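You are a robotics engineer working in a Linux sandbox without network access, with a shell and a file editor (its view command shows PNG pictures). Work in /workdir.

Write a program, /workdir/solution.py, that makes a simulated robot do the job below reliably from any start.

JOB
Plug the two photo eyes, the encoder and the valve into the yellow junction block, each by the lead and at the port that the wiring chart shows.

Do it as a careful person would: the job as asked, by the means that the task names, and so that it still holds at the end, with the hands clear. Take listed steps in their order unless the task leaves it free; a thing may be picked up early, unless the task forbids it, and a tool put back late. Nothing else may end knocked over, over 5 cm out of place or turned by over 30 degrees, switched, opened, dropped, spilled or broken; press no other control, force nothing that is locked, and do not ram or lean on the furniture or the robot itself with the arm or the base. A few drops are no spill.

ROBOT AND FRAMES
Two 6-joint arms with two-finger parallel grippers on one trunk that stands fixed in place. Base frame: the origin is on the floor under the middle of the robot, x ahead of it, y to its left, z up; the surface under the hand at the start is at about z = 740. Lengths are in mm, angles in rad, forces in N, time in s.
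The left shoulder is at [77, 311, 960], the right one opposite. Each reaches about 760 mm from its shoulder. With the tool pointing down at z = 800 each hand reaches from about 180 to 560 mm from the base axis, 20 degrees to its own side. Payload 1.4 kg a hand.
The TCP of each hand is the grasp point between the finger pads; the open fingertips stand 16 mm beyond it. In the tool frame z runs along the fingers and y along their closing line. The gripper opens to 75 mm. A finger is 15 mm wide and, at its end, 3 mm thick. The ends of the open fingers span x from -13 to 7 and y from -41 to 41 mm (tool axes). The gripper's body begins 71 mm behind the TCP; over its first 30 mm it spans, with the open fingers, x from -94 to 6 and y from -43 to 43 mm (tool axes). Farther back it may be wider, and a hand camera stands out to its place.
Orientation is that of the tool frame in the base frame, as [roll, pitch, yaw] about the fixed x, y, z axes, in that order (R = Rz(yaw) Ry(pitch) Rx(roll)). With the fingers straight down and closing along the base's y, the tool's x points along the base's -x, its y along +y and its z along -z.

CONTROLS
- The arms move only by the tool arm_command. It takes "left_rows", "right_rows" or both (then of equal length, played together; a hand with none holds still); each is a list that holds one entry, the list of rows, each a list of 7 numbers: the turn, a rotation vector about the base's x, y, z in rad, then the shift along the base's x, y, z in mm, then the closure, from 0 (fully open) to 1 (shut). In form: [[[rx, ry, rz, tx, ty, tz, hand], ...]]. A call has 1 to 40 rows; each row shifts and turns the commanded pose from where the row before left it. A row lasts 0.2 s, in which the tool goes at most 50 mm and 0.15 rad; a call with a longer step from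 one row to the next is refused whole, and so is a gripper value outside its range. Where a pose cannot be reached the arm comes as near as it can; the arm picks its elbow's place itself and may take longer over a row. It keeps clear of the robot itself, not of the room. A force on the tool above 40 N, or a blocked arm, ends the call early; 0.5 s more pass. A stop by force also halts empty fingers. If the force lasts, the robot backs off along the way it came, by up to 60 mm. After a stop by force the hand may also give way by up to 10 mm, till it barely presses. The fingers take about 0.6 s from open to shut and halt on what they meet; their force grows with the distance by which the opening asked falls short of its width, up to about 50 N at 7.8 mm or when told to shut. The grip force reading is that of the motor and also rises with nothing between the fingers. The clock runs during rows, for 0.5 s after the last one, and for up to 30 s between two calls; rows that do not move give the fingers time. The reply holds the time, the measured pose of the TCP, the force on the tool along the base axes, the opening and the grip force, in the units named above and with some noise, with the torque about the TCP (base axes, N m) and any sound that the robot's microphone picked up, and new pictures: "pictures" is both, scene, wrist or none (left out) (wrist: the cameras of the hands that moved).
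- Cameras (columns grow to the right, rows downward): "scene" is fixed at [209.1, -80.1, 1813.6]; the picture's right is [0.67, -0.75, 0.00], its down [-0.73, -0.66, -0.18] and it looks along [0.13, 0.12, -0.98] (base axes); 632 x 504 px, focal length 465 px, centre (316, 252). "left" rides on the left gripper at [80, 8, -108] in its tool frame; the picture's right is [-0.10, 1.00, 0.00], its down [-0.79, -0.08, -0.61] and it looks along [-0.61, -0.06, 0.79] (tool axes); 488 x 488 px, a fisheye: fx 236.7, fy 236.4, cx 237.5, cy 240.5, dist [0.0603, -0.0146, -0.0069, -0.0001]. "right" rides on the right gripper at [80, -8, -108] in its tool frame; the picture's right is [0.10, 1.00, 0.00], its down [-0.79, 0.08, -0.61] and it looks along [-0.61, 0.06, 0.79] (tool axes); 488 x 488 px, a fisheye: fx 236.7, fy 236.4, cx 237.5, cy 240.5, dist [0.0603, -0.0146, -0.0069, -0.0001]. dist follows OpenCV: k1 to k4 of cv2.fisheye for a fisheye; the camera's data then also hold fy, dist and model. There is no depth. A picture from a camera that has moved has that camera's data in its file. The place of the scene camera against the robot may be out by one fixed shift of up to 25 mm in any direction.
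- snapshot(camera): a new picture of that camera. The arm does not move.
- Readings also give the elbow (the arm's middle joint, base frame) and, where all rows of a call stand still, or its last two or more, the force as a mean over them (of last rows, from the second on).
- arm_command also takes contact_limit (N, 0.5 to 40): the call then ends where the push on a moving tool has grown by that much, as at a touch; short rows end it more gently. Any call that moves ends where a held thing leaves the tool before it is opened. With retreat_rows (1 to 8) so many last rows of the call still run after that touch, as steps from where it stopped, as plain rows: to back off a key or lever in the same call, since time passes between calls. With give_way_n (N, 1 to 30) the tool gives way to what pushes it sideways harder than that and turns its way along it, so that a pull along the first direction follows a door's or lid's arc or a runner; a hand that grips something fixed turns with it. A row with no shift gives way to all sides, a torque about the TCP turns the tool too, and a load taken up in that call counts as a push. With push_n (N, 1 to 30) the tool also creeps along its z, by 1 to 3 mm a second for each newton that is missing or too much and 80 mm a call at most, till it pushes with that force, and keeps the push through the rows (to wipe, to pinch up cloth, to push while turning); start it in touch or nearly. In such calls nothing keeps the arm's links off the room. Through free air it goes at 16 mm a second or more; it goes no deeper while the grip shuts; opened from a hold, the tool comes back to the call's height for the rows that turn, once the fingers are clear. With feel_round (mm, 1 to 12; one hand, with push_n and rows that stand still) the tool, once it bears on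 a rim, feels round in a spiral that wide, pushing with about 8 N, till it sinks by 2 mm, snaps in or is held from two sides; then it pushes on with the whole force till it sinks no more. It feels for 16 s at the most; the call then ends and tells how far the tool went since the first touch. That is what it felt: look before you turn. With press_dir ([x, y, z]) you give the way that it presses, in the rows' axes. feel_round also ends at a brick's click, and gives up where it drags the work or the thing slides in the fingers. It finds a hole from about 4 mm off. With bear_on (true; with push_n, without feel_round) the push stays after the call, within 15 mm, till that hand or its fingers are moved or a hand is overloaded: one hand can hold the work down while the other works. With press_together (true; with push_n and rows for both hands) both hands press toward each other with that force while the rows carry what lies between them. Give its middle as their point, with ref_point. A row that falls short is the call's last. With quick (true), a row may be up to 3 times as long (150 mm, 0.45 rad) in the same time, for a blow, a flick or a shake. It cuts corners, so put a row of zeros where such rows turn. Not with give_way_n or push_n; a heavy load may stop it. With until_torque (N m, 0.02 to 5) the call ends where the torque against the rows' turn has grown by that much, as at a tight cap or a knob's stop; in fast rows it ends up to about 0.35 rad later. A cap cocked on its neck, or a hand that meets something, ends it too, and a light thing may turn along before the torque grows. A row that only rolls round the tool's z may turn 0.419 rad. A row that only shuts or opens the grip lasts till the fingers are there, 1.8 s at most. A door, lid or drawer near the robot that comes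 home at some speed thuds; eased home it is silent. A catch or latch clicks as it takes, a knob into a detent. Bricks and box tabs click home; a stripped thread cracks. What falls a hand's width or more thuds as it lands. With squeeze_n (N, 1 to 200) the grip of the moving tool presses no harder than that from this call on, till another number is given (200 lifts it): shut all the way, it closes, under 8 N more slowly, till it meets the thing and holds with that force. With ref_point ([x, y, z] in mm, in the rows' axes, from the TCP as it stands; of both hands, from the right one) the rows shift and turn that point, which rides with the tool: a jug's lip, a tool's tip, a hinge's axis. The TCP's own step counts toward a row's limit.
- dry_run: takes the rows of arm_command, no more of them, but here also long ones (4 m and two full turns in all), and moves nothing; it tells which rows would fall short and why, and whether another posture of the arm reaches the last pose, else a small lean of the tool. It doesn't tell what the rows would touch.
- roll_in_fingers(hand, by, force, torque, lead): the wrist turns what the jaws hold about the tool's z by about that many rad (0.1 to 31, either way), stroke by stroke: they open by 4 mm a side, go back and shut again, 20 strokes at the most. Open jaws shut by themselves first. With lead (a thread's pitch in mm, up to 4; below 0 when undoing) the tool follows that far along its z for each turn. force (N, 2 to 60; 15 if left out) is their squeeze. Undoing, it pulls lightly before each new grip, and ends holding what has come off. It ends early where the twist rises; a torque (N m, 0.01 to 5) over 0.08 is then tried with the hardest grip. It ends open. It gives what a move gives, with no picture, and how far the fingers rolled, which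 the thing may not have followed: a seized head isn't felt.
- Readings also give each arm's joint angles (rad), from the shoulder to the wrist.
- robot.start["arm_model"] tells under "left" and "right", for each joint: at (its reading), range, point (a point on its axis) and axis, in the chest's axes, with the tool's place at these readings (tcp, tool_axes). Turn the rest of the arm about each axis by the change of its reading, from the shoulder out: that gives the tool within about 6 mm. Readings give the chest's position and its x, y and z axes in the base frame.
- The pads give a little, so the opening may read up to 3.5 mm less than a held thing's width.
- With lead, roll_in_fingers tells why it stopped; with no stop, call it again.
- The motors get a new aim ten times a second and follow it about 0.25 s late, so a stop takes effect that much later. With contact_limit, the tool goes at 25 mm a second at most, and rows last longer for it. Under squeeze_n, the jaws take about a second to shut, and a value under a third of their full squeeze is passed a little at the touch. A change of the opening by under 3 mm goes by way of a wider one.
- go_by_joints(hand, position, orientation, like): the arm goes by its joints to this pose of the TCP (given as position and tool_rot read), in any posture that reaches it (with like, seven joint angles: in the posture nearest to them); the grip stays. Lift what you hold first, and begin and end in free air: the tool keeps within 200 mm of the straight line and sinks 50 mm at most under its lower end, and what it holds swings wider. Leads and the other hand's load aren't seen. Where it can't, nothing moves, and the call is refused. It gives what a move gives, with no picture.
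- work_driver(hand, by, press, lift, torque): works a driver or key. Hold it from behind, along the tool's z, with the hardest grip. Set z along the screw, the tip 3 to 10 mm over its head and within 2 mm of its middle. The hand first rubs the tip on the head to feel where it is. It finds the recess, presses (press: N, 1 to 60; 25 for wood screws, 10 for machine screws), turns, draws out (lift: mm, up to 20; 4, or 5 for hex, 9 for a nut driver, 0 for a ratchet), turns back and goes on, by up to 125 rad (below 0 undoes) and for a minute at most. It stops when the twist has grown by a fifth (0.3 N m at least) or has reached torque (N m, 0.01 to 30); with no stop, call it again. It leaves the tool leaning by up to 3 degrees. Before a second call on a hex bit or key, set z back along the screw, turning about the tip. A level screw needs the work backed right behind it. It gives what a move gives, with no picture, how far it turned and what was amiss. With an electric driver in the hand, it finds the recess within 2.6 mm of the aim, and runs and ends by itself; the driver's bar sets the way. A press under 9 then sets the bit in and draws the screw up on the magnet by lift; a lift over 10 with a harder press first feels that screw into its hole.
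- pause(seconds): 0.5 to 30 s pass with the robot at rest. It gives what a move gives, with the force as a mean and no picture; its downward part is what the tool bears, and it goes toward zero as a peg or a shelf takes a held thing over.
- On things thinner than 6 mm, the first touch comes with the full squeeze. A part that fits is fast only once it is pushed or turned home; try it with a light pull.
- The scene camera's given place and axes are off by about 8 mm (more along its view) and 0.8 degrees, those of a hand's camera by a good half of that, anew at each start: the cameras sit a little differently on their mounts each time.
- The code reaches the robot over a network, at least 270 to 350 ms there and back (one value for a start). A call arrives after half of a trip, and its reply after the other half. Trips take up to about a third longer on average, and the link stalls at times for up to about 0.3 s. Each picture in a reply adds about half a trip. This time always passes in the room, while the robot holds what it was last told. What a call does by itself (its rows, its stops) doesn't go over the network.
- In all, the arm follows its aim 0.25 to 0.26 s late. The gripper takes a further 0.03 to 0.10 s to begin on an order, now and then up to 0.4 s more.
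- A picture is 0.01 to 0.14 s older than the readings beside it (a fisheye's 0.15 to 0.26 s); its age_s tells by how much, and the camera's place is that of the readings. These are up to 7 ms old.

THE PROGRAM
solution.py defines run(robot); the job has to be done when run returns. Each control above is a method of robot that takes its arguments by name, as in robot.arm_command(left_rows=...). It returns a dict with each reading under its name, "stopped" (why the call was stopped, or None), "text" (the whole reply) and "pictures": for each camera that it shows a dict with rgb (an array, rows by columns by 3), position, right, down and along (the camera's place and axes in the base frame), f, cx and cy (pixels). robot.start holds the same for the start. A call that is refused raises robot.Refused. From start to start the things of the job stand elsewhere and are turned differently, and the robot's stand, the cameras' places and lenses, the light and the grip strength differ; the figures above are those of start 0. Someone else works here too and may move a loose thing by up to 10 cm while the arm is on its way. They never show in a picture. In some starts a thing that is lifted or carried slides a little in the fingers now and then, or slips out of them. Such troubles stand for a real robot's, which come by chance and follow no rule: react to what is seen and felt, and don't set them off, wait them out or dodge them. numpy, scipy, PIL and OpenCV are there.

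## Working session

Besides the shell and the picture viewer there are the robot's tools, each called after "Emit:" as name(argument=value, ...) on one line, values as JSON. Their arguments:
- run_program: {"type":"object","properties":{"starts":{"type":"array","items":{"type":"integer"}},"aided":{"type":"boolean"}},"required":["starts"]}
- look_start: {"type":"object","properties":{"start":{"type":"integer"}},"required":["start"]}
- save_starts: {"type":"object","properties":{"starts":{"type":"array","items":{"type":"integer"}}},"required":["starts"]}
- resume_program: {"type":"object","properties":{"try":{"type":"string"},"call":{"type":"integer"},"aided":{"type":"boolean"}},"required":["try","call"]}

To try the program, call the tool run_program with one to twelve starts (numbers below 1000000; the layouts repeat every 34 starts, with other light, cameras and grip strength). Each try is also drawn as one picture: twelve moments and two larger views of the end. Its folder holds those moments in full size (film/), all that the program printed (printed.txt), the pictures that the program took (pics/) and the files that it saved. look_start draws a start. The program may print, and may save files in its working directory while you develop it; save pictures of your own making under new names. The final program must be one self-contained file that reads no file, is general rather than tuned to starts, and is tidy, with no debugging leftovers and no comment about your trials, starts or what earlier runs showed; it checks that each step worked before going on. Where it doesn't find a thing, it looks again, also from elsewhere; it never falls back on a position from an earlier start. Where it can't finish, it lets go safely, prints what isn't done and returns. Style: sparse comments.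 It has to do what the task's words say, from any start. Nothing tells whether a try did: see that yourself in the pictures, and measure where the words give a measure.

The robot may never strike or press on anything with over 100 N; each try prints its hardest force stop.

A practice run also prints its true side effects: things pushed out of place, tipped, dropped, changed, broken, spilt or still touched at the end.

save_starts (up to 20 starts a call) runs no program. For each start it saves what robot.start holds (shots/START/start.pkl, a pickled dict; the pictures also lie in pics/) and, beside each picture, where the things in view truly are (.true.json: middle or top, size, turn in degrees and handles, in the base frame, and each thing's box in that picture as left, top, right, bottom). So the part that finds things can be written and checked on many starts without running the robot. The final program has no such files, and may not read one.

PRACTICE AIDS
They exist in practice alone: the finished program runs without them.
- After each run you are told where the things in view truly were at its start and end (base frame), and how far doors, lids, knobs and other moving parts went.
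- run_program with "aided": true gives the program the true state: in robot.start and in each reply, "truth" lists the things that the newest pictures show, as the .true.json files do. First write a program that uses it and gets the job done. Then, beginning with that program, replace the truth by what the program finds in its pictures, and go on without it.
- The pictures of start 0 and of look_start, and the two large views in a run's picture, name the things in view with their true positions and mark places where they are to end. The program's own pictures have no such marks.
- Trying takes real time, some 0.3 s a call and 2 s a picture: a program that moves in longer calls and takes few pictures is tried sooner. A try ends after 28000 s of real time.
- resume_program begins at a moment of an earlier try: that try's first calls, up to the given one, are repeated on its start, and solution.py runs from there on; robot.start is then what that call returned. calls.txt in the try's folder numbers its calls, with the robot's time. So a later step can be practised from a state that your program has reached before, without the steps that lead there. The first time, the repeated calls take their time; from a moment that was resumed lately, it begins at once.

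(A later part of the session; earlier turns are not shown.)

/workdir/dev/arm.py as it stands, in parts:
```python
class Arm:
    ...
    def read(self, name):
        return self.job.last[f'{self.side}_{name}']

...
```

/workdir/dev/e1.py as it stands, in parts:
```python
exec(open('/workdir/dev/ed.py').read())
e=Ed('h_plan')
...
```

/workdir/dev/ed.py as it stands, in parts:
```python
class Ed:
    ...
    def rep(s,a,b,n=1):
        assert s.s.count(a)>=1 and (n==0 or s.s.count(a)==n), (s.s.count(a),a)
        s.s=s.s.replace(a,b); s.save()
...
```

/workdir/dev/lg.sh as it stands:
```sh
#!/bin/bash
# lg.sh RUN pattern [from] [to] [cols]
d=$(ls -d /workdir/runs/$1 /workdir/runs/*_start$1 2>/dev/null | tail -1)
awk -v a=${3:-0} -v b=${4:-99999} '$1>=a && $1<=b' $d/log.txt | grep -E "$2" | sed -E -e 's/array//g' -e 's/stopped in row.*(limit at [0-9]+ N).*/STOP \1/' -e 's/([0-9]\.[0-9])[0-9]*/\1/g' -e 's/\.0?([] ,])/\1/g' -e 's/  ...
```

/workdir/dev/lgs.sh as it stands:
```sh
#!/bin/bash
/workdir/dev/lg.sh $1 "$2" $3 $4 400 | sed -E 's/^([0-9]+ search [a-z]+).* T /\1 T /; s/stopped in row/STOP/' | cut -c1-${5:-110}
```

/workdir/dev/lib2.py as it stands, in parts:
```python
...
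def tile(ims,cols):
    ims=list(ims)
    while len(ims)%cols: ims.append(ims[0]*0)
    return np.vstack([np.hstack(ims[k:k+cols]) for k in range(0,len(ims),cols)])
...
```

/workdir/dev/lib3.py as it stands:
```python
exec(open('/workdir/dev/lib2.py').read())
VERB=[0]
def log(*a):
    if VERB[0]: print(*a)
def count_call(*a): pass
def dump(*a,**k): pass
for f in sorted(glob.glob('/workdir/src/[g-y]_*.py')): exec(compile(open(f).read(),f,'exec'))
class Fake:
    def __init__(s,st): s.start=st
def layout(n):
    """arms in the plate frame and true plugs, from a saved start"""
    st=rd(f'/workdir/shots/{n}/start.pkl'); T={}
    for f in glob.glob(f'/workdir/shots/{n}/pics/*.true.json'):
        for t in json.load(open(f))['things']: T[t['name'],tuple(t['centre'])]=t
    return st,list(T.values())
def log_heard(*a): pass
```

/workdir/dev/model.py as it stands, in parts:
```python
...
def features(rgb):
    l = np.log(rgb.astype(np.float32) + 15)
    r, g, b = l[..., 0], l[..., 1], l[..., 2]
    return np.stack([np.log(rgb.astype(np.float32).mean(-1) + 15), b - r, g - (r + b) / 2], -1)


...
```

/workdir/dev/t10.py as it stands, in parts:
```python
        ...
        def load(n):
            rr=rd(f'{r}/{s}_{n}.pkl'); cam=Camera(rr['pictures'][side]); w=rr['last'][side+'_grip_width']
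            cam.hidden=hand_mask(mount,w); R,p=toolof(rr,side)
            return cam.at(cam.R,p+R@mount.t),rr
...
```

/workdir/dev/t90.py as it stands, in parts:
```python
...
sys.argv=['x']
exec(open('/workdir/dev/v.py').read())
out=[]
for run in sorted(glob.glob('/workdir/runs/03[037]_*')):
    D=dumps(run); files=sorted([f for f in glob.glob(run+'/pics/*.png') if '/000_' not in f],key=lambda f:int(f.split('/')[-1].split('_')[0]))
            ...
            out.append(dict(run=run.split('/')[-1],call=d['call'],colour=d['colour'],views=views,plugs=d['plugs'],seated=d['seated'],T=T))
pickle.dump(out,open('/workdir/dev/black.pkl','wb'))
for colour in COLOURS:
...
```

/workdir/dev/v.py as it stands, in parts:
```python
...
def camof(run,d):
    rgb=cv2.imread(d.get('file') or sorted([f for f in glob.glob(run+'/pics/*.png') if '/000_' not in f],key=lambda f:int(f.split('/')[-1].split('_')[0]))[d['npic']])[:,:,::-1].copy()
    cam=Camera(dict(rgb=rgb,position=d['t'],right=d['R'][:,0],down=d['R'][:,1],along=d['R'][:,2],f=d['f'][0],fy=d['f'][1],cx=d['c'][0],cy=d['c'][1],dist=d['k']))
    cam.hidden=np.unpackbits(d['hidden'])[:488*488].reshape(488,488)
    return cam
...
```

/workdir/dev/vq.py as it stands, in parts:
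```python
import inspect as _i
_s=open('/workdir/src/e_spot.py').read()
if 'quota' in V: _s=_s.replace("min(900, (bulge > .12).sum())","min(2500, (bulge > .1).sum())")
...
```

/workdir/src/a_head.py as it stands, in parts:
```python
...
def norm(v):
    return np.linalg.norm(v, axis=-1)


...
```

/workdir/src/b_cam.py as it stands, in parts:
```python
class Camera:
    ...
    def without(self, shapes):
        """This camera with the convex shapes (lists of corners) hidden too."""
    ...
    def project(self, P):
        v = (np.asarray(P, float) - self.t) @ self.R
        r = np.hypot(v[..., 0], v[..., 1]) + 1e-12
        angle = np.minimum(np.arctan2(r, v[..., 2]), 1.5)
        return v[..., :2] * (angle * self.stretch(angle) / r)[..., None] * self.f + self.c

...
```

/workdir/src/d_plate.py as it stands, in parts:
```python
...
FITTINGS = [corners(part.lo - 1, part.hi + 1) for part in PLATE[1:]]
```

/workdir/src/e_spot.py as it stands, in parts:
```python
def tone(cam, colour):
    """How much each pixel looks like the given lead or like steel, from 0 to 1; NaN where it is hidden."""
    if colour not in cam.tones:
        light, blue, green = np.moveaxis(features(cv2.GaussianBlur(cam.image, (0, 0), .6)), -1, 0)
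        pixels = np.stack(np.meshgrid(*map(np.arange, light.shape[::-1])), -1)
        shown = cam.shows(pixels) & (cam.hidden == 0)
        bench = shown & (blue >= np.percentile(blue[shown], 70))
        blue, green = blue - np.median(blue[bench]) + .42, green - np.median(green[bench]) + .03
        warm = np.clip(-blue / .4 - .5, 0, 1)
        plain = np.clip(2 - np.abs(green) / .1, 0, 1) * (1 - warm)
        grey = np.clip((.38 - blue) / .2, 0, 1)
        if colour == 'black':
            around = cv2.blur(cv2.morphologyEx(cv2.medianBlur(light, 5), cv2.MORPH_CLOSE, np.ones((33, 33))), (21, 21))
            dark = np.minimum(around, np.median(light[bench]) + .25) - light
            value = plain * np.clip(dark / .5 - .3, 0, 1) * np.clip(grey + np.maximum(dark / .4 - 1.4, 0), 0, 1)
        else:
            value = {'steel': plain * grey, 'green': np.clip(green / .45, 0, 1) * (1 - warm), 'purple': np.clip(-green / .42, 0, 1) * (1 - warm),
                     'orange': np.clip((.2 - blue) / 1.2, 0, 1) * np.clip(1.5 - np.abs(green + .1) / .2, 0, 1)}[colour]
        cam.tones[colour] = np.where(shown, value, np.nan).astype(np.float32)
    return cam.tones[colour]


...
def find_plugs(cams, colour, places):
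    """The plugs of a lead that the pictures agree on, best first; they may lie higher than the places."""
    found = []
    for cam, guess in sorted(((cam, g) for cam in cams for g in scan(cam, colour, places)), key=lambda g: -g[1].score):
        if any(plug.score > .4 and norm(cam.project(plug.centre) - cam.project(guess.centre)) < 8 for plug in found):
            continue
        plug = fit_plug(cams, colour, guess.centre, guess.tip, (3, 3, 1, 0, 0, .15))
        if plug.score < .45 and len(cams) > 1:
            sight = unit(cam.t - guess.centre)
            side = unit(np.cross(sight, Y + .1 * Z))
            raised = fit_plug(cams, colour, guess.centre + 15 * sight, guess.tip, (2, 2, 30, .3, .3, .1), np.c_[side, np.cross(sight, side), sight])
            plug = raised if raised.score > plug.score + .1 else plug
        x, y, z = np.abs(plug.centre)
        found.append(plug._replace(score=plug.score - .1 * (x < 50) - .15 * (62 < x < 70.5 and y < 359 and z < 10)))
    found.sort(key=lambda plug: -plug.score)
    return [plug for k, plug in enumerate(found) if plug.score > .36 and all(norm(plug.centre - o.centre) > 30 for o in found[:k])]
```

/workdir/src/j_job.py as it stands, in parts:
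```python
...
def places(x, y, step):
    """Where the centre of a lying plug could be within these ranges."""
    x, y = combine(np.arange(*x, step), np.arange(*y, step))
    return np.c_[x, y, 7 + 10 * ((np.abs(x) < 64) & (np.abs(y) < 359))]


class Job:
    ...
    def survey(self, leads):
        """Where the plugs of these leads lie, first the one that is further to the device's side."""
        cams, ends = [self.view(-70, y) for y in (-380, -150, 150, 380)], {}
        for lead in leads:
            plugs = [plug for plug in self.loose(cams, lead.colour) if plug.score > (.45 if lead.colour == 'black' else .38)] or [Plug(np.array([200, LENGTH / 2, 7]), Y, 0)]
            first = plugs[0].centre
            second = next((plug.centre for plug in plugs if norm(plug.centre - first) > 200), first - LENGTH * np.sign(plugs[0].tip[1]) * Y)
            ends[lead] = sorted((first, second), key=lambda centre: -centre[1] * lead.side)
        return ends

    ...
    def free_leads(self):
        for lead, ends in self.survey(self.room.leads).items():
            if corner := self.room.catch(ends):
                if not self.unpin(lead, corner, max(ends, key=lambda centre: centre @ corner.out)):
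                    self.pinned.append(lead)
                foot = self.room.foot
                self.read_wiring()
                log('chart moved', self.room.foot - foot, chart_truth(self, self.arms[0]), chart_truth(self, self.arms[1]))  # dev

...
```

Emit:
run_program(starts=[16,5,3,4,19,6,41,94], aided=true)

```text
start 16: the program ran to its end; ended at 82 s after 34 calls; force stops 0; side effects: none; picture: runs/038_start16/film.png
truly, at the start (base frame, mm): orange lead middle [640.0, 86.0, 743.0]; orange plug middle [601.0, 342.0, 747.0], turned 8.0 degrees; orange plug middle [680.0, -170.0, 747.0], turned 9.0 degrees; green lead middle [589.0, 5.0, 743.0]; green plug middle [586.0, 264.0, 747.0], turned 179.0 degrees; green plug middle [592.0, -255.0, 747.0], turned -180.0 degrees; purple lead middle [748.0, 79.0, 743.0]; purple plug middle [770.0, 338.0, 747.0], turned 175.0 degrees; purple plug middle [727.0, -180.0, 747.0], turned -4.0 degrees; black lead middle [649.0, -28.0, 744.0]; black plug middle [663.0, 231.0, 747.0], turned -178.0 degrees; black plug middle [642.0, -287.0, 746.0], turned 0.0 degrees
truly, at the end (base frame, mm): orange lead middle [640.0, 86.0, 743.0]; orange plug middle [601.0, 342.0, 747.0], turned 8.0 degrees; orange plug middle [680.0, -170.0, 747.0], turned 9.0 degrees; green lead middle [589.0, 5.0, 743.0]; green plug middle [586.0, 264.0, 747.0], turned 179.0 degrees; green plug middle [592.0, -255.0, 747.0], turned -180.0 degrees; purple lead middle [748.0, 79.0, 743.0]; purple plug middle [770.0, 338.0, 747.0], turned 175.0 degrees; purple plug middle [727.0, -180.0, 747.0], turned -4.0 degrees; black lead middle [649.0, -28.0, 744.0]; black plug middle [663.0, 231.0, 747.0], turned -178.0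 degrees; black plug middle [642.0, -287.0, 746.0], turned 0.0 degrees

start 5: the program ran to its end; ended at 86 s after 35 calls; force stops 0; side effects: none; picture: runs/038_start5/film.png
truly, at the start (base frame, mm): orange lead middle [678.0, 32.0, 744.0]; orange plug middle [619.0, 281.0, 746.0], turned 27.0 degrees; orange plug middle [692.0, -227.0, 747.0], turned -178.0 degrees; green lead middle [600.0, -43.0, 743.0]; green plug middle [593.0, 216.0, 747.0], turned -179.0 degrees; green plug middle [607.0, -303.0, 747.0], turned -179.0 degrees; purple lead middle [744.0, 6.0, 743.0]; purple plug middle [725.0, 265.0, 747.0], turned -176.0 degrees; purple plug middle [762.0, -253.0, 747.0], turned 4.0 degrees; black lead middle [658.0, 107.0, 743.0]; black plug middle [682.0, 366.0, 747.0], turned -4.0 degrees; black plug middle [634.0, -151.0, 747.0], turned 174.0 degrees
truly, at the end (base frame, mm): orange lead middle [678.0, 32.0, 744.0]; orange plug middle [619.0, 281.0, 746.0], turned 27.0 degrees; orange plug middle [692.0, -227.0, 747.0], turned -178.0 degrees; green lead middle [600.0, -43.0, 743.0]; green plug middle [593.0, 216.0, 747.0], turned -179.0 degrees; green plug middle [607.0, -303.0, 747.0], turned -179.0 degrees; purple lead middle [744.0, 6.0, 743.0]; purple plug middle [725.0, 265.0, 747.0], turned -176.0 degrees; purple plug middle [762.0, -253.0, 747.0], turned 4.0 degrees; black lead middle [658.0, 107.0, 743.0]; black plug middle [682.0, 366.0, 747.0], turned -4.0 degrees; black plug middle [634.0, -151.0, 747.0], turned 174.0 degrees

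start 3: the program ran to its end; ended at 81 s after 34 calls; force stops 0; side effects: none; picture: runs/038_start3/film.png
truly, at the start (base frame, mm): orange lead middle [646.0, 117.0, 743.0]; orange plug middle [643.0, 377.0, 747.0], turned -180.0 degrees; orange plug middle [650.0, -143.0, 747.0], turned 1.0 degrees; green lead middle [560.0, -67.0, 743.0]; green plug middle [532.0, 190.0, 747.0], turned 2.0 degrees; green plug middle [589.0, -323.0, 747.0], turned 4.0 degrees; purple lead middle [681.0, 2.0, 743.0]; purple plug middle [677.0, 261.0, 747.0], turned -180.0 degrees; purple plug middle [684.0, -258.0, 747.0], turned 1.0 degrees; black lead middle [585.0, 46.0, 744.0]; black plug middle [585.0, 304.0, 747.0], turned -177.0 degrees; black plug middle [535.0, -205.0, 746.0], turned -17.0 degrees
truly, at the end (base frame, mm): orange lead middle [646.0, 117.0, 743.0]; orange plug middle [643.0, 377.0, 747.0], turned -180.0 degrees; orange plug middle [650.0, -143.0, 747.0], turned 1.0 degrees; green lead middle [560.0, -67.0, 743.0]; green plug middle [532.0, 190.0, 747.0], turned 2.0 degrees; green plug middle [589.0, -323.0, 747.0], turned 4.0 degrees; purple lead middle [681.0, 2.0, 743.0]; purple plug middle [677.0, 261.0, 747.0], turned -180.0 degrees; purple plug middle [684.0, -258.0, 747.0], turned 1.0 degrees; black lead middle [585.0, 46.0, 744.0]; black plug middle [585.0, 304.0, 747.0], turned -177.0 degrees; black plug middle [535.0, -205.0, 746.0], turned -17.0 degrees

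start 4: the program ran to its end; ended at 80 s after 34 calls; force stops 0; side effects: none; picture: runs/038_start4/film.png
truly, at the start (base frame, mm): orange lead middle [644.0, 30.0, 744.0]; orange plug middle [619.0, 289.0, 747.0], turned -173.0 degrees; orange plug middle [703.0, -220.0, 747.0], turned 24.0 degrees; green lead middle [636.0, -163.0, 743.0]; green plug middle [588.0, 89.0, 747.0], turned 7.0 degrees; green plug middle [669.0, -416.0, 747.0], turned -7.0 degrees; purple lead middle [742.0, -160.0, 743.0]; purple plug middle [736.0, 100.0, 747.0], turned -179.0 degrees; purple plug middle [749.0, -420.0, 747.0], turned 2.0 degrees; black lead middle [667.0, -53.0, 744.0]; black plug middle [703.0, 204.0, 747.0], turned 172.0 degrees; black plug middle [630.0, -310.0, 746.0], turned -7.0 degrees
truly, at the end (base frame, mm): orange lead middle [644.0, 30.0, 744.0]; orange plug middle [619.0, 289.0, 747.0], turned -173.0 degrees; orange plug middle [703.0, -220.0, 747.0], turned 24.0 degrees; green lead middle [636.0, -163.0, 743.0]; green plug middle [588.0, 89.0, 747.0], turned 7.0 degrees; green plug middle [669.0, -416.0, 747.0], turned -7.0 degrees; purple lead middle [742.0, -160.0, 743.0]; purple plug middle [736.0, 100.0, 747.0], turned -179.0 degrees; purple plug middle [749.0, -420.0, 747.0], turned 2.0 degrees; black lead middle [667.0, -53.0, 744.0]; black plug middle [703.0, 204.0, 747.0], turned 172.0 degrees; black plug middle [630.0, -310.0, 746.0], turned -7.0 degrees

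start 19: the program ran to its end; ended at 81 s after 35 calls; force stops 0; side effects: none; picture: runs/038_start19/film.png
truly, at the start (base frame, mm): orange lead middle [669.0, 73.0, 743.0]; orange plug middle [672.0, 331.0, 747.0], turned -171.0 degrees; orange plug middle [631.0, -183.0, 747.0], turned 171.0 degrees; green lead middle [595.0, -46.0, 743.0]; green plug middle [606.0, 214.0, 747.0], turned 177.0 degrees; green plug middle [584.0, -305.0, 747.0], turned 177.0 degrees; purple lead middle [733.0, -32.0, 743.0]; purple plug middle [705.0, 227.0, 747.0], turned -174.0 degrees; purple plug middle [761.0, -290.0, 747.0], turned 7.0 degrees; black lead middle [671.0, -29.0, 747.0]; black plug middle [646.0, 229.0, 747.0], turned -176.0 degrees; black plug middle [699.0, -288.0, 746.0], turned 1.0 degrees
truly, at the end (base frame, mm): orange lead middle [669.0, 73.0, 743.0]; orange plug middle [672.0, 331.0, 747.0], turned -171.0 degrees; orange plug middle [631.0, -183.0, 747.0], turned 171.0 degrees; green lead middle [595.0, -46.0, 743.0]; green plug middle [606.0, 214.0, 747.0], turned 177.0 degrees; green plug middle [584.0, -305.0, 747.0], turned 177.0 degrees; purple lead middle [733.0, -32.0, 743.0]; purple plug middle [705.0, 227.0, 747.0], turned -174.0 degrees; purple plug middle [761.0, -290.0, 747.0], turned 7.0 degrees; black lead middle [671.0, -29.0, 747.0]; black plug middle [646.0, 229.0, 747.0], turned -176.0 degrees; black plug middle [699.0, -288.0, 746.0], turned 1.0 degrees

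start 6: the program ran to its end; ended at 83 s after 34 calls; force stops 0; side effects: none; picture: runs/038_start6/film.png
truly, at the start (base frame, mm): orange lead middle [692.0, 0.0, 743.0]; orange plug middle [691.0, 260.0, 747.0], turned 180.0 degrees; orange plug middle [692.0, -259.0, 747.0], turned 1.0 degrees; green lead middle [636.0, -98.0, 743.0]; green plug middle [592.0, 156.0, 747.0], turned 8.0 degrees; green plug middle [681.0, -351.0, 747.0], turned 7.0 degrees; purple lead middle [719.0, -209.0, 743.0]; purple plug middle [729.0, 50.0, 747.0], turned 177.0 degrees; purple plug middle [709.0, -469.0, 747.0], turned -2.0 degrees; black lead middle [624.0, -131.0, 744.0]; black plug middle [663.0, 122.0, 747.0], turned -174.0 degrees; black plug middle [614.0, -386.0, 746.0], turned 10.0 degrees
truly, at the end (base frame, mm): orange lead middle [692.0, 0.0, 743.0]; orange plug middle [691.0, 260.0, 747.0], turned 180.0 degrees; orange plug middle [692.0, -259.0, 747.0], turned 1.0 degrees; green lead middle [636.0, -98.0, 743.0]; green plug middle [592.0, 156.0, 747.0], turned 8.0 degrees; green plug middle [681.0, -351.0, 747.0], turned 7.0 degrees; purple lead middle [719.0, -209.0, 743.0]; purple plug middle [729.0, 50.0, 747.0], turned 177.0 degrees; purple plug middle [709.0, -469.0, 747.0], turned -2.0 degrees; black lead middle [624.0, -131.0, 744.0]; black plug middle [663.0, 122.0, 747.0], turned -174.0 degrees; black plug middle [614.0, -386.0, 746.0], turned 10.0 degrees

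start 41: the program ran to its end; ended at 80 s after 34 calls; force stops 0; side effects: none; picture: runs/038_start41/film.png
truly, at the start (base frame, mm): orange lead middle [638.0, 30.0, 743.0]; orange plug middle [637.0, 290.0, 747.0], turned 1.0 degrees; orange plug middle [639.0, -229.0, 747.0], turned 1.0 degrees; green lead middle [581.0, -79.0, 743.0]; green plug middle [612.0, 179.0, 747.0], turned -23.0 degrees; green plug middle [566.0, -339.0, 747.0], turned 177.0 degrees; purple lead middle [669.0, -95.0, 743.0]; purple plug middle [693.0, 164.0, 747.0], turned 174.0 degrees; purple plug middle [645.0, -353.0, 747.0], turned -5.0 degrees; black lead middle [593.0, 77.0, 744.0]; black plug middle [583.0, 330.0, 747.0], turned -175.0 degrees; black plug middle [513.0, -156.0, 754.0], turned -22.0 degrees
truly, at the end (base frame, mm): orange lead middle [638.0, 30.0, 743.0]; orange plug middle [637.0, 290.0, 747.0], turned 1.0 degrees; orange plug middle [639.0, -229.0, 747.0], turned 1.0 degrees; green lead middle [581.0, -79.0, 743.0]; green plug middle [612.0, 179.0, 747.0], turned -23.0 degrees; green plug middle [566.0, -339.0, 747.0], turned 177.0 degrees; purple lead middle [669.0, -95.0, 743.0]; purple plug middle [693.0, 164.0, 747.0], turned 174.0 degrees; purple plug middle [645.0, -353.0, 747.0], turned -5.0 degrees; black lead middle [593.0, 77.0, 744.0]; black plug middle [583.0, 330.0, 747.0], turned -175.0 degrees; black plug middle [513.0, -156.0, 754.0], turned -22.0 degrees; wiring chart middle [837.0, 102.0, 873.0], turned -90.0 degrees

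start 94: the program ran to its end; ended at 92 s after 38 calls; force stops 0; side effects: none; picture: runs/038_start94/film.png
truly, at the start (base frame, mm): orange lead middle [567.0, 88.0, 743.0]; orange plug middle [567.0, 348.0, 747.0], turned 180.0 degrees; orange plug middle [567.0, -171.0, 747.0], turned 0.0 degrees; green lead middle [537.0, 24.0, 743.0]; green plug middle [544.0, 283.0, 747.0], turned 178.0 degrees; green plug middle [531.0, -236.0, 747.0], turned 178.0 degrees; purple lead middle [701.0, -60.0, 744.0]; purple plug middle [659.0, 196.0, 747.0], turned -171.0 degrees; purple plug middle [743.0, -315.0, 747.0], turned -170.0 degrees; black lead middle [594.0, 13.0, 743.0]; black plug middle [597.0, 273.0, 747.0], turned 178.0 degrees; black plug middle [591.0, -247.0, 747.0], turned 179.0 degrees
truly, at the end (base frame, mm): orange lead middle [567.0, 88.0, 743.0]; orange plug middle [567.0, 348.0, 747.0], turned 180.0 degrees; orange plug middle [567.0, -171.0, 747.0], turned 0.0 degrees; green lead middle [537.0, 24.0, 743.0]; green plug middle [544.0, 283.0, 747.0], turned 178.0 degrees; green plug middle [531.0, -236.0, 747.0], turned 178.0 degrees; purple lead middle [701.0, -60.0, 744.0]; purple plug middle [659.0, 196.0, 747.0], turned -171.0 degrees; purple plug middle [743.0, -315.0, 747.0], turned -170.0 degrees; black lead middle [594.0, 13.0, 743.0]; black plug middle [597.0, 273.0, 747.0], turned 178.0 degrees; black plug middle [591.0, -247.0, 747.0], turned 179.0 degrees; wiring chart middle [814.0, 40.0, 873.0], turned -95.0 degrees
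```

```bash
cd /workdir && sed -i "s#runs/03\[037\]_\*#runs/038_*#" dev/t90.py && OMP_NUM_THREADS=1 python dev/t90.py | sed 's/array//g; s/np.float64//g; s/  */ /g' | cut -c1-170; cat > dev/t91.py <<'EOF'
import sys
sys.argv=['x']
exec(open('/workdir/dev/v.py').read())
S=[s for s in pickle.load(open('/workdir/dev/black.pkl','rb')) if s['colour']=='black']
ims=[]
for s in S:
    if len(s['views'])!=2: continue
    cams=[camof('',d).without(FITTINGS) for d in s['views']]
    c=min([c for c,t in s['T']],key=lambda c:abs(c[1]-cams[0].t[1]))
    cam=cams[1]; u,v=cam.project(c).round().astype(int)
    sc=max([p[2] for p in s['plugs'] if norm(p[0]-c)<20],default=0)
    box=np.s_[max(v-14,0):max(v-14,0)+28,u-28:u+28]
    a=cv2.resize(cam.rgb[box],None,fx=5,fy=5,interpolation=cv2.INTER_CUBIC)
    cv2.putText(a,f"{s['run'][9:]} {s['views'][1]['side']} {sc:.2f}",(2,12),0,.45,(255,255,255),1)
    t=np.dstack([np.nan_to_num(tone(cam,'black'))[box],np.nan_to_num(tone(cam,'black'))[box],np.nan_to_num(tone(cam,'steel'))[box]])
    ims.append(np.vstack([a,cv2.resize((t*255).astype(np.uint8),None,fx=5,fy=5,interpolation=cv2.INTER_NEAREST)]))
    light=features(cv2.GaussianBlur(cam.image,(0,0),.6))[...,0]
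    print(s['run'],s['views'][1]['side'],round(sc,2),'bench',np.median(light[box]).round(2),'min',light[box].min().round(2),'max',light[box].max().round(2),'hand',np.median(light[270:330,175:205]).round(2), np.percentile(light[200:400,120:350],2).round(2))
wr('a',tile(ims,4))
EOF
OMP_NUM_THREADS=1 python dev/t91.py
```

```text
green 8 best true [0.61 0.62 0.63 0.64 0.65] false [0. 0. 0. 0. 0.] false>true 0
orange 8 best true [0.55 0.56 0.58 0.59 0.64] false [0. 0. 0. 0. 0.] false>true 0
purple 8 best true [0.59 0.59 0.59 0.61 0.63] false [0. 0. 0. 0. 0.] false>true 0
black 24 best true [0.5 0.62 0.65 0.73 0.77] false [0.42 0.45 0.47 0.49 0.5 ] false>true 0
038_start19 25 4 [(0.68), (0.66)] (([-15., 125., 62.]), (0.51))
038_start4 24 4 [(0.63), (0.74)] (([-12., 130., 56.]), (0.46))
038_start5 25 4 [(0.53), (0.77)] (([-15., 124., 62.]), (0.47))
038_start6 24 4 [(0.75), (0.83)] (([-11., 131., 55.]), (0.47))
038_start94 28 4 [(0.75), (0.83)] (([ -7., 126., 59.]), (0.49))
038_start16 right 0.47 bench 4.47 min 3.83 max 5.14 hand 4.25 3.47
038_start16 left 0.81 bench 4.42 min 3.5 max 4.72 hand 4.22 3.44
038_start19 right 0.72 bench 4.94 min 4.12 max 5.2 hand 4.43 3.7
038_start19 left 0.76 bench 5.02 min 4.18 max 5.35 hand 4.32 3.55
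038_start3 right 0.78 bench 4.64 min 3.81 max 5.22 hand 4.21 3.5
038_start3 left 0.87 bench 4.85 min 3.86 max 5.36 hand 4.33 3.63
038_start4 right 0.78 bench 4.68 min 3.89 max 5.11 hand 4.14 3.53
038_start4 left 0.76 bench 4.87 min 4.01 max 5.37 hand 4.12 3.49
038_start41 right 0.66 bench 5.01 min 4.54 max 5.04 hand 3.95 3.04
038_start41 left 0.61 bench 4.82 min 3.85 max 5.12 hand 3.89 3.27
038_start5 right 0.79 bench 4.89 min 4.05 max 5.27 hand 4.38 3.26
038_start5 left 0.64 bench 4.97 min 4.19 max 5.42 hand 4.43 3.93
038_start6 right 0.85 bench 4.95 min 4.08 max 5.34 hand 4.28 3.64
038_start6 left 0.87 bench 4.91 min 4.0 max 5.19 hand 4.16 3.4
038_start94 right 0.86 bench 4.88 min 3.95 max 5.41 hand 4.29 3.45
038_start94 left 0.82 bench 4.84 min 4.02 max 5.36 hand 4.36 3.63
```

View /workdir/view/a.png

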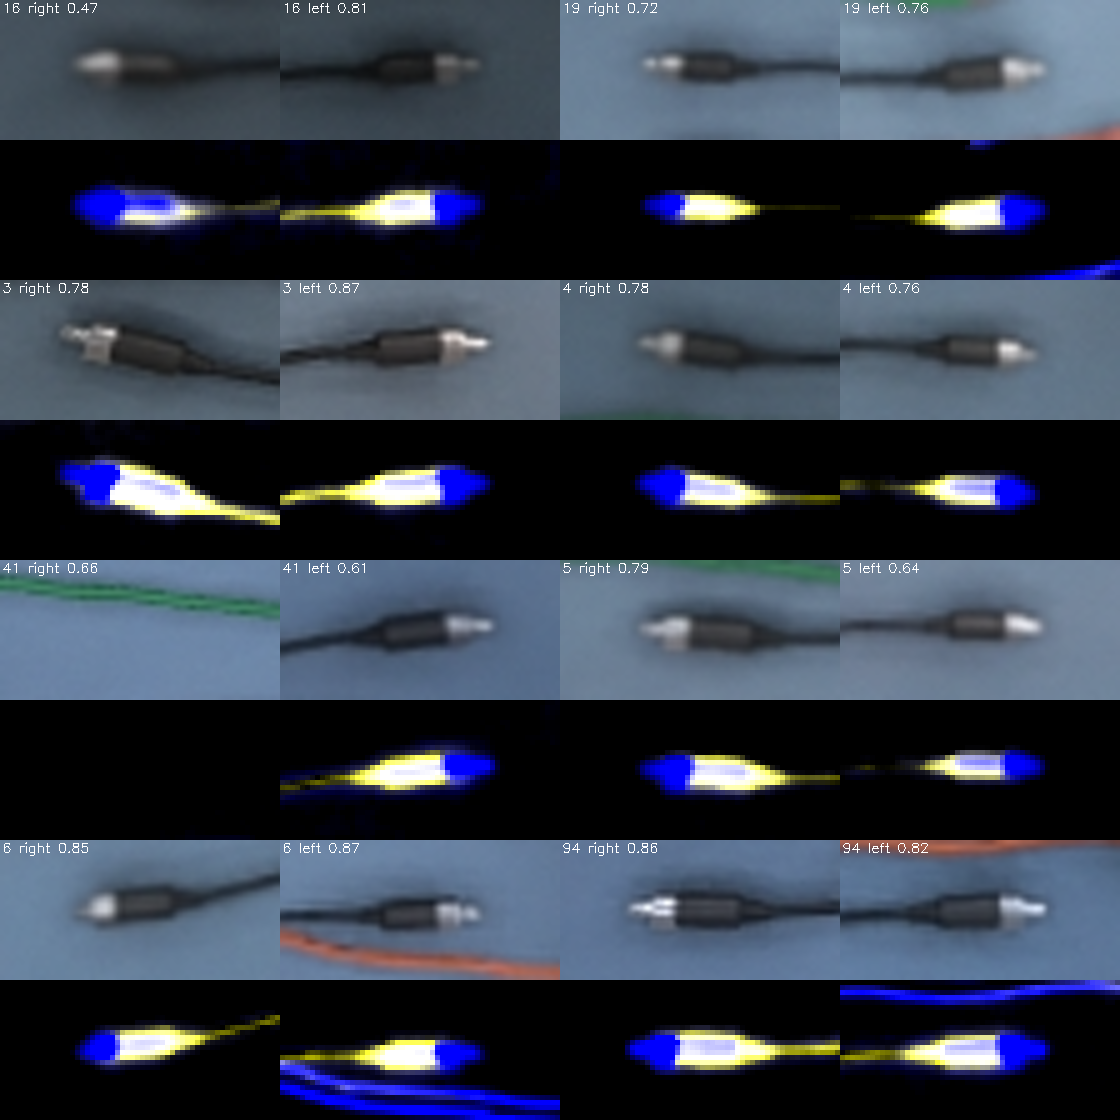

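```bash
cd /workdir && cat > dev/t92.py <<'EOF'
import sys
VAR=sys.argv[1]; sys.argv=['x']
exec(open('/workdir/dev/v.py').read())
src=open('/workdir/src/e_spot.py').read()
old="np.clip(dark / .5 - .3, 0, 1)"
new={'a':old,
 'b':"np.clip(dark / np.clip(around - np.median(light[cam.hidden > 0]), .25, .5) - .3, 0, 1)",
 'c':"np.clip(dark / np.clip(.75 * (around - np.median(light[cam.hidden > 0])), .25, .5) - .3, 0, 1)",
 'd':"np.clip(dark / .3 - .3, 0, 1)",
 'e':"np.clip(dark / np.clip(.6 * (around - np.median(light[cam.hidden > 0])), .2, .5) - .3, 0, 1)"}[VAR]
exec(src.replace(old,new))
S=[s for s in pickle.load(open('/workdir/dev/black.pkl','rb')) if s['colour']=='black']
out=[];F=[]
for s in S:
    cams=[camof('',d).without(FITTINGS) for d in s['views']]
    P=find_plugs(cams,'black',places((-150,400),(-620,620),3))
    T=[c for c,t in s['T']]
    if len(cams)==2: T=[min(T,key=lambda c:abs(c[1]-cams[0].t[1]))]
    out+=[max([p[2] for p in P if norm(p[0]-c)<20],default=0) for c in T]
    fa=[p for p in P if all(norm(p[0]-c)>20 for c,t in s['T'])]
    F.append((max([p[2] for p in fa if abs(p[0][0])<50],default=0),max([p[2] for p in fa if abs(p[0][0])>=50],default=0)))
print(VAR,*['%2d'%(100*v) for v in out]); print('  false on ',*['%2d'%(100*v[0]) for v in F]); print('  false off',*['%2d'%(100*v[1]) for v in F])
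EOF
export OMP_NUM_THREADS=1; time ( (python dev/t92.py a; python dev/t92.py c;python dev/t92.py e) > /tmp/o1 & (python dev/t92.py b; python dev/t92.py d) > /tmp/o2; wait; cat /tmp/o1 /tmp/o2 )
```

```text
a 65 45 46 81 68 66 71 76 75 75 78 86 62 73 78 75 75 60 65 61 53 77 79 64 74 82 85 87 75 82 86 82
  false on  44 37 41 50 38 42 43 40 36 46 40  0 43  0  0 47 43  0 46 43 37 48 36 40
  false off  0  0  0  0  0  0  0  0  0  0  0  0  0  0  0  0  0  0  0  0  0  0 44  0
c 67 61 60 75 72 67 73 78 79 84 82 88 74 76 81 80 76 58 64 61 61 78 81 75 74 80 85 87 76 85 87 82
  false on  52 47 46 54 40 38 51 44 40 55 46 43 55  0  0 52 44 43 57 46 37 45 36 40
  false off  0 36  0 50  0  0  0  0  0  0  0  0  0  0  0  0  0  0  0  0  0  0 43  0
e 65 65 62 74 72 64 73 78 76 84 82 85 73 75 79 80 78 51 59 64 60 77 81 76 72 78 83 85 74 83 86 79
  false on  54 47 50 55 44 41 46 51 43 54 46 41 54  0 40 51 44 38 56 48 40 46 40 52
  false off 51  0 66 50  0  0  0  0  0  0  0  0  0  0  0  0  0  0  0  0  0  0 42  0
b 67 61 58 75 68 67 71 76 80 83 82 88 71 77 82 76 75 60 65 61 60 79 81 65 75 82 85 87 79 86 86 83
  false on  51 41 44 51 38 42 51 40 36 52 42  0 50  0  0 52 44  0 51 43 37 53 36 40
  false off 41 37  0 46  0  0  0  0  0  0  0  0  0  0  0  0  0  0  0  0  0  0 43  0
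d 68 59 58 78 72 68 74 78 80 84 82 86 74 76 80 81 81 51 57 75 61 79 82 75 72 79 84 82 78 86 86 80
  false on  46 45 46 55 48 39 51 53 50 54 45 44 56 49 45 52 45 40 57 51 41 53 45 52
  false off 42  0  0  0  0  0  0  0  0  0  0  0  0  0  0  0  0  0  0  0  0  0 40  0
real	0m37.676s
user	1m2.672s
sys	0m0.917s
```

```bash
cd /workdir && python - <<'EOF'
exec(open('dev/ed.py').read())
e=Ed('e_spot')
e.rep("            value = plain * np.clip(dark / .5 - .3, 0, 1)","            span = np.clip(around - np.median(light[cam.hidden > 0]), .25, .5)\n            value = plain * np.clip(dark / span - .3, 0, 1)")
e.rep("""        found.append(plug._replace(score=plug.score - .1 * (x < 50) - .15 * (62 < x < 70.5 and y < 359 and z < 10)))
""","""        unlikely = .1 * (x < 50) + .15 * (62 < x < 70.5 and y < 359 and z < 10) + .1 * (colour == 'black' and x < 78 and y < 375)
        found.append(plug._replace(score=plug.score - unlikely))
""")
e=Ed('j_job')
e.rep("(.45 if lead.colour == 'black' else .38)","(.44 if lead.colour == 'black' else .38)")
e.rep("foot = self.room.foot\n","foot = self.room.foot  # dev\n")
EOF
diff -r src dev/old/src037; cat dev/ed.py; bash dev/lgs.sh 037_start59 '###' 0 900 150; bash dev/lgs.sh 037_start94 '###' 0 900 150
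```

```text
diff -r src/e_spot.py dev/old/src037/e_spot.py
15,16c15
<             span = np.clip(around - np.median(light[cam.hidden > 0]), .25, .5)
<             value = plain * np.clip(dark / span - .3, 0, 1) * np.clip(grey + np.maximum(dark / .4 - 1.4, 0), 0, 1)
---
>             value = plain * np.clip(dark / .5 - .3, 0, 1) * np.clip(grey + np.maximum(dark / .4 - 1.4, 0), 0, 1)
117,118c116
<         unlikely = .1 * (x < 50) + .15 * (62 < x < 70.5 and y < 359 and z < 10) + .1 * (colour == 'black' and x < 78 and y < 375)
<         found.append(plug._replace(score=plug.score - unlikely))
---
>         found.append(plug._replace(score=plug.score - .1 * (x < 50) - .15 * (62 < x < 70.5 and y < 359 and z < 10)))
diff -r src/j_job.py dev/old/src037/j_job.py
142c142
<             plugs = [plug for plug in self.loose(cams, lead.colour) if plug.score > (.44 if lead.colour == 'black' else .38)] or [Plug(np.array([200, LENGTH / 2, 7]), Y, 0)]
---
>             plugs = [plug for plug in self.loose(cams, lead.colour) if plug.score > (.45 if lead.colour == 'black' else .38)] or [Plug(np.array([200, LENGTH / 2, 7]), Y, 0)]
435c435
<                 foot = self.room.foot  # dev
---
>                 foot = self.room.foot
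class Ed:
    def __init__(s,name): s.p='/workdir/src/'+name+'.py'; s.s=open(s.p).read()
    def rep(s,a,b,n=1):
        assert s.s.count(a)>=1 and (n==0 or s.s.count(a)==n), (s.s.count(a),a)
        s.s=s.s.replace(a,b); s.save()
    def between(s,a,b,new):
        i=s.s.index(a); j=s.s.index(b,i) if b else len(s.s); s.s=s.s[:i]+new+s.s[j:]; s.save()
    def save(s): open(s.p,'w').write(s.s)
62 ### green carried
126 ### green A in
165 ### black carried
203 ### orange carried
255 ### orange C in
295 ### purple carried
314 ### lost sight of the purple plug
326 ### the purple plug is not where it seemed
338 ### the purple plug is not where it seemed
391 ### purple F in
440 ### black D in
492 ### green far eye in
535 ### purple encoder in
579 ### orange near eye in
624 ### black valve in
94 ### purple free True
134 ### green carried
173 ### orange carried
223 ### green A in
272 ### orange C in
311 ### black carried
350 ### purple carried
401 ### purple F in
439 ### black fetched
462 ### the fingers missed the black plug
502 ### black fetched
543 ### the fingers missed the black plug
586 ### black D in
642 ### green far eye in
684 ### purple encoder in
725 ### orange near eye in
766 ### black valve in
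```

```bash
cd /workdir && cat src/e_wiring.py src/f_kin.py src/g_arm.py
```

```text
# Chart frame: x into its face, y to the left, z up the face from its foot; mm.
CHART_LEAN = turn(Y * np.radians(30))
CHART_PORTS = {port: (0, 137.5 - 55 * k, 117) for k, port in enumerate('ABCDEF')}
CHART_DEVICES = {name: (0, 152 - 101.3 * k, 189) for k, name in enumerate(('near eye', 'far eye', 'encoder', 'valve'))}
CHART = [Box('label', (0, 1), (-210, 210), (0, 303)), Box('yellow', (-.2, 0), (-168, 168), (47, 106)),
         *[Cyl('black', 0, (y, 91), 9, (-.4, -.2)) for _, y, _ in CHART_PORTS.values()]]


def line_colour(cam, place):
    """The colour of the upright line at this place of the chart: '' for bare paper, None where it is not in view."""
    uv = cam.project(np.add(place, [[(0, y, z) for z in (-3, 0, 3)] for y in range(-16, 17, 2)]))
    if not cam.shows(uv).all() or sample(cam.hidden, uv).any():
        return None
    across = features(sample(cam.image, uv).mean(1))
    inks = (across[5:-5] - across[across[:, 0].argmax()]) / SPREAD
    ink = inks[norm(inks).argmax()]
    looks = unit(np.array([np.subtract(LOOKS[colour], LOOKS['label']) for colour in COLOURS]) / SPREAD)
    log('   ink', ink, looks @ unit(ink))  # dev
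    return COLOURS[(looks @ ink).argmax()] if norm(ink) > 1.2 else ''


def read_chart(cam):
    """The leads that the chart asks for and the two ends of its foot; None unless the picture shows all of it."""
    place = spot_bar(cam, 66, (280, 440), (30, 200))
    if place is None:
        return None
    axes = turn(Z * place[3])
    face, share = register(cam.within(axes @ CHART_LEAN, place[:3] - 38 * axes[:, 0]), CHART, 1.5)
    log('chart', place, share)  # dev
    devices, ports = ({name: line_colour(face, at) for name, at in names.items()} for names in (CHART_DEVICES, CHART_PORTS))
    if share < .4 or Counter(devices.values()) != Counter(COLOURS) or Counter(ports.values()) != Counter(COLOURS + ('', '')):
        return None
    leads = [Lead(colour, device, port, np.sign(SOCKETS[device][1])) for device, colour in devices.items() for port in ports if ports[port] == colour]
    return leads, (cam.t + (np.outer([-210, 210], Y) - face.t) @ face.R @ cam.R.T) * [1, 1, 0]


class Chain:
    """Kinematics of one arm."""

    def __init__(self, start, side):
        model = start['arm_model'][side]
        axes, origin = np.array(start['chest axes'], float), np.array(start['chest position'], float)
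        self.real = np.flatnonzero(norm(np.array(model['axis'], float)) > .5)
        self.home = np.array(model['at'])[self.real]
        self.low, self.high = np.array(model['range'])[self.real].T + [[.1], [-.1]]
        self.low[2], self.high[3] = max(self.low[2], .55), min(self.high[3], 1.42)
        self.points = np.array(model['point'])[self.real] @ axes + origin
        self.axes = unit(np.array(model['axis'])[self.real] @ axes)
        self.tcp = np.array(model['tcp']) @ axes + origin
        self.tool = Rotation.from_matrix((np.array(model['tool_axes']) @ axes).T).as_matrix()
        self.datum = self.solve(np.array([400, 300 if side == 'left' else -300, 850.]), pitched(0, 0))[0]

    def corrected(self, offsets, R, origin):
        """This chain in the frame that has axes R and this origin, with offsets added to its joint readings.
        The readings of the TCP's place are taken to be right in the datum posture."""
        chain = copy.copy(self)
        origin = origin + self.forward(self.datum + offsets)[0] - self.forward(self.datum)[0]
        chain.home, chain.axes, chain.tool = self.home - offsets, self.axes @ R, R.T @ self.tool
        chain.points, chain.tcp = (self.points - origin) @ R, (self.tcp - origin) @ R
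        return chain

    def margin(self, q):
        return np.minimum((q - self.low) * [1, 1, .5, 1, 1, 1], self.high - q).min(-1)

    def forward(self, q):
        """TCP, tool axes, Jacobian and joint places, for any number of postures."""
        q = np.asarray(q, float)
        angle = (q - self.home)[..., None, None]
        cross = np.cross(np.eye(3), self.axes[:, None])
        turns = np.eye(3) + np.sin(angle) * cross + (1 - np.cos(angle)) * (cross @ cross)
        R, t = np.broadcast_to(np.eye(3), q.shape[:-1] + (3, 3)), 0
        axes, joints = [], []
        for k, point in enumerate(self.points):
            axes.append(R @ self.axes[k])
            joints.append(R @ point + t)
            R = R @ turns[..., k, :, :]
            t = joints[-1] - R @ point
        p, axes, joints = R @ self.tcp + t, np.stack(axes, -2), np.stack(joints, -2)
        J = np.concatenate([np.cross(axes, p[..., None, :] - joints), axes], -1).swapaxes(-1, -2)
        return p, R @ self.tool, J, joints

    def solve(self, p, R, seed=None, rounds=40, weight=(1, 1, 1, 200, 200, 200), slack=0, caution=0):
        """Postures for any number of poses, and whether each is within easy reach."""
        q = np.broadcast_to(self.home if seed is None else seed, np.shape(p)[:-1] + (6,))
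        low, high = self.low - slack, self.high + slack
        for _ in range(rounds):
            at, axes, J, _ = self.forward(q)
            off = rotvec((R @ axes.swapaxes(-1, -2)).reshape(-1, 3, 3)).reshape(at.shape)
            error = np.concatenate([p - at, off], -1) * weight
            if norm(error).max(initial=0) < .02:
                break
            Jt = J.swapaxes(-1, -2) * weight
            step = (Jt @ error[..., None])[..., 0]
            damping = (100 + caution * norm(error))[..., None, None] * np.eye(6)
            for _ in range(2 if caution else 1):
                Jt = Jt * np.where(step > 0, q < high, q > low)[..., None]
                step = np.linalg.solve(Jt @ Jt.swapaxes(-1, -2) + damping, Jt @ error[..., None])[..., 0]
            q = np.clip(q + step * np.minimum(1, .4 / (np.abs(step).max(-1, keepdims=True) + 1e-9)), low, high)
        return q, norm(error) < 1

    def nearest(self, p, R, seed):
        """Postures that come as near to the poses as the joints allow. Height counts most, the tool's axes least."""
        return self.solve(p, R, self.solve(p, R, seed)[0], 30, (1, 1, 4, 90, 90, 90), .05, 150)[0]


STIFFNESS = np.array([250, 250, 300, 11, 11, 11]) * 1e3  # of the joints, N mm / rad
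SLOP = np.array([.012, .012, .012, .04, .03, .03])  # usual errors of the joint readings
STAND = [((-300, -217, 0), (161, 217, 853))]  # the robot's own, in the base frame


def hand_balls(width):
    """Balls that fill the hand: x, y, z in the tool frame and radius. The first two are the fingertips."""
    finger = [(0, 2, 11, 5), (-2, 3.5, -2, 6), (-16, 3.5, -4, 5), (-2, 7, -22, 8), (-30, 7, -22, 7), (-8, 12, -50, 12), (-48, 12, -50, 12)]
    fingers = [(x, side * (y + width / 2), z, r) for x, y, z, r in finger for side in (1, -1)]
    body = [(x, y, z, 10) for x in (-84, -44, -4) for y in (-33, 0, 33) for z in (-81, -115, -150)]
    return np.array(fingers + body + [(84, 0, -114, 22), (40, 0, -115, 18), (-44, 0, -190, 45)])


def box_distance(P, boxes):
    """Distance of points from the nearest box (lowest and highest corner); negative within it."""
    low, high = np.swapaxes(boxes, 0, 1)
    beyond = np.maximum(low - P[..., None, :], P[..., None, :] - high)
    return (norm(np.maximum(beyond, 0)) + np.minimum(beyond.max(-1), 0)).min(-1)


def place_balls(p, R, width):
    balls = hand_balls(width)
    return p[..., None, :] + balls[:, :3] @ R.swapaxes(-1, -2), balls[:, 3]


class Arm:
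    """One arm. Its poses are in the plate's frame, as far as that is known, and its postures are joint readings.
    These lead to the pose by the chain 'true'; the links themselves, whose limits hold too, follow the chain 'body'."""

    def __init__(self, robot, side, origin):
        self.robot, self.side, self.sign = robot, side, 1 if side == 'left' else -1
        self.reply, self.heard, self.short, self.width = robot.start, '', False, 75
        self.chain = Chain(robot.start, side)
        self.true = self.body = self.chain.corrected(0, np.eye(3), origin)
        self.eye = Camera(robot.start['pictures'][side]).within(*self.reading[::-1])
        self.rest = self.chain.solve(np.array([260, 462. * self.sign, 975]), pitched(0, 0))[0]
        self.sightings = []

    def read(self, name):
        return self.reply[f'{self.side}_{name}']

    @property
    def reading(self):
        return np.array(self.read('position')), Rotation.from_euler('xyz', self.read('tool_rot')).as_matrix()

    @property
    def q(self):
        q = np.array(self.read('joint angles'))[self.chain.real]
        (p, R), (at, axes, J, _) = self.reading, self.chain.forward(q)
        weight = np.array([1, 1, 1, 200, 200, 200.])
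        return q + np.linalg.lstsq(J * weight[:, None], np.r_[p - at, rotvec(R @ axes.T)] * weight, 1e-2)[0]

    @property
    def pose(self):
        return self.true.forward(self.q)[:2]

    def solve(self, p, R, seed=None, rounds=40):
        """Postures for the poses, and how far each stays from the joints' limits; negative where it is out of reach."""
        q, ok = self.true.solve(p, R, seed, rounds)
        links, fine = self.body.solve(p, R, q, 12)
        return q, np.where(ok & fine, np.minimum(self.true.margin(q), self.body.margin(links)), -1)

    def nearest(self, p, R, seed=None):
        links = self.body.nearest(p, R, seed)
        return self.true.nearest(*self.body.forward(links)[:2], links)

    def send(self, steps, **options):
        rows = [[*map(float, step), 1 - self.width / 75] for step in steps]
        for k in range(0, len(rows), 40):
            try:
                self.reply = self.robot.arm_command(**{self.side + '_rows': [rows[k:k + 40]]}, **options)
            except self.robot.Refused as refusal:
                raise Trouble(f'the {self.side} arm refused: {refusal}') from refusal
            count_call(self)  # dev
            self.heard += ' '.join(line for line in self.reply['text'].splitlines() if line.startswith('heard'))
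            log_heard(self)  # dev
            self.short = 'out of reach' in self.reply['text']
            if self.reply['stopped']:
                raise Trouble(f'the {self.side} arm {self.reply["stopped"].split(" (the")[0]}')

    def grip(self, width):
        self.width = width
        self.send(np.zeros((3, 6)))

    def play(self, path, speed=45, start=None):
        """Moves through the postures, counted from the given one or from where the arm stands."""
        path = np.vstack([self.q if start is None else start, *path])
        fine = np.vstack([np.linspace(a, b, 20, endpoint=False) for a, b in zip(path, path[1:])] + [path[-1]])
        p, R = self.chain.forward(fine)[:2]
        cost = np.max([norm(np.diff(p, axis=0)) / speed, norm(rotvec(R[1:] @ R[:-1].swapaxes(1, 2))) / .003 / speed,
                       np.abs(np.diff(fine, axis=0)).max(1) / .13], 0)
        total = np.r_[0, np.cumsum(cost + 1e-9)]
        at = np.linspace(0, total[-1], int(total[-1]) + 2)
        p, R = self.chain.forward(np.stack([np.interp(at, total, joint) for joint in fine.T], -1))[:2]
        self.send(np.c_[rotvec(R[1:] @ R[:-1].swapaxes(1, 2)), np.diff(p, axis=0)], **({'contact_limit': 25} if speed < 5 else {}))

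    def line(self, p, R, speed=20, via=()):
        at, axes = self.pose
        points = np.array([at, *via, p])
        total = np.r_[0, np.cumsum(norm(np.diff(points, axis=0)) + 1e-9)]
        share = np.linspace(0, 1, 2 + int(total[-1] / 25))[1:]
        points = np.stack([np.interp(share * total[-1], total, values) for values in points.T], -1)
        self.play(self.nearest(points, turn(share[:, None] * rotvec(R @ axes.T)) @ axes, self.q), speed)

    def shift(self, by, speed=20):
        p, R = self.pose
        self.line(p + by, R, speed)

    def travel(self, goal, room, speed=45):
        try:
            self.fly(goal, room, speed)
        except Trouble as trouble:
            if 'blocked' not in str(trouble) or norm(self.read('force')) > 12:
                raise
            self.fly(goal, room, speed / 2)

    def fly(self, goal, room, speed):
        """Goes to a posture over whatever stands between."""
        ends = np.array([self.q, goal])
        p, R = self.true.forward(np.linspace(*ends, 25))[:2]
        level = (p[:, 2] + room.lack(*place_balls(p, R, self.width))).max()
        p, R, rise = p[[0, -1]], R[[0, -1]], np.maximum(level - p[[0, -1], 2], 0)
        self.play(self.nearest(p + rise[:, None] * Z, R, ends), speed)
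        if rise[1] > 0 or self.short:
            self.play([goal], speed)

    def elbow_room(self, q):
        """How far the hand stays from the robot's stand."""
        centres, radii = place_balls(*self.chain.forward(q)[:2], 0)
        return (box_distance(centres, STAND) - radii).min(-1)

    def loaded(self, q, force):
        """The posture to ask for so that the soft arm stands at q and presses with this force."""
        return q + force @ self.true.forward(q)[2][..., :3, :] / STIFFNESS

    def look(self):
        self.send(np.zeros((1, 6)), pictures='wrist')
        return self.camera()

    def camera(self):
        cam = Camera(self.reply['pictures'][self.side]).at(self.eye.R, self.eye.t)
        cam.hidden = hand_mask(cam, max(self.read('grip_width'), 0))
        p, R = self.pose
        return cam.at(R @ self.eye.R, p + R @ self.eye.t)

    def tool(self, cam):
        """The pose of the tool that carries this camera."""
        R = cam.R @ self.eye.R.T
        return cam.t - R @ self.eye.t, R


def calibrate(arms, guess):
    """Fits the plate's place and turn and the joints' offsets to all sightings of the plate."""
    def chains(x):
        return [arm.chain.corrected(offsets, turn(Z * x[3]), x[:3]) for arm, offsets in zip(arms, x[4:].reshape(2, 6))]

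    def misfit(x):
        parts = [[(x[2] - BENCH_Z) / 2], x[4:] / np.tile(SLOP, 2)]
        for arm, chain in zip(arms, chains(x)):
            if arm.sightings:
                q, p, R = map(np.array, zip(*arm.sightings))
                at, axes = chain.forward(q)[:2]
                parts += [(at - p).ravel() / 2, rotvec(axes @ R.swapaxes(1, 2)).ravel() / .01]
        return np.concatenate(parts)

    x = least_squares(misfit, guess, loss='soft_l1', f_scale=2, x_scale=np.r_[np.ones(3), np.full(13, .003)], max_nfev=12).x
    for arm, chain in zip(arms, chains(x)):
        arm.true, arm.body = chain, arm.chain.corrected(0, turn(Z * x[3]), x[:3])
    return x
```

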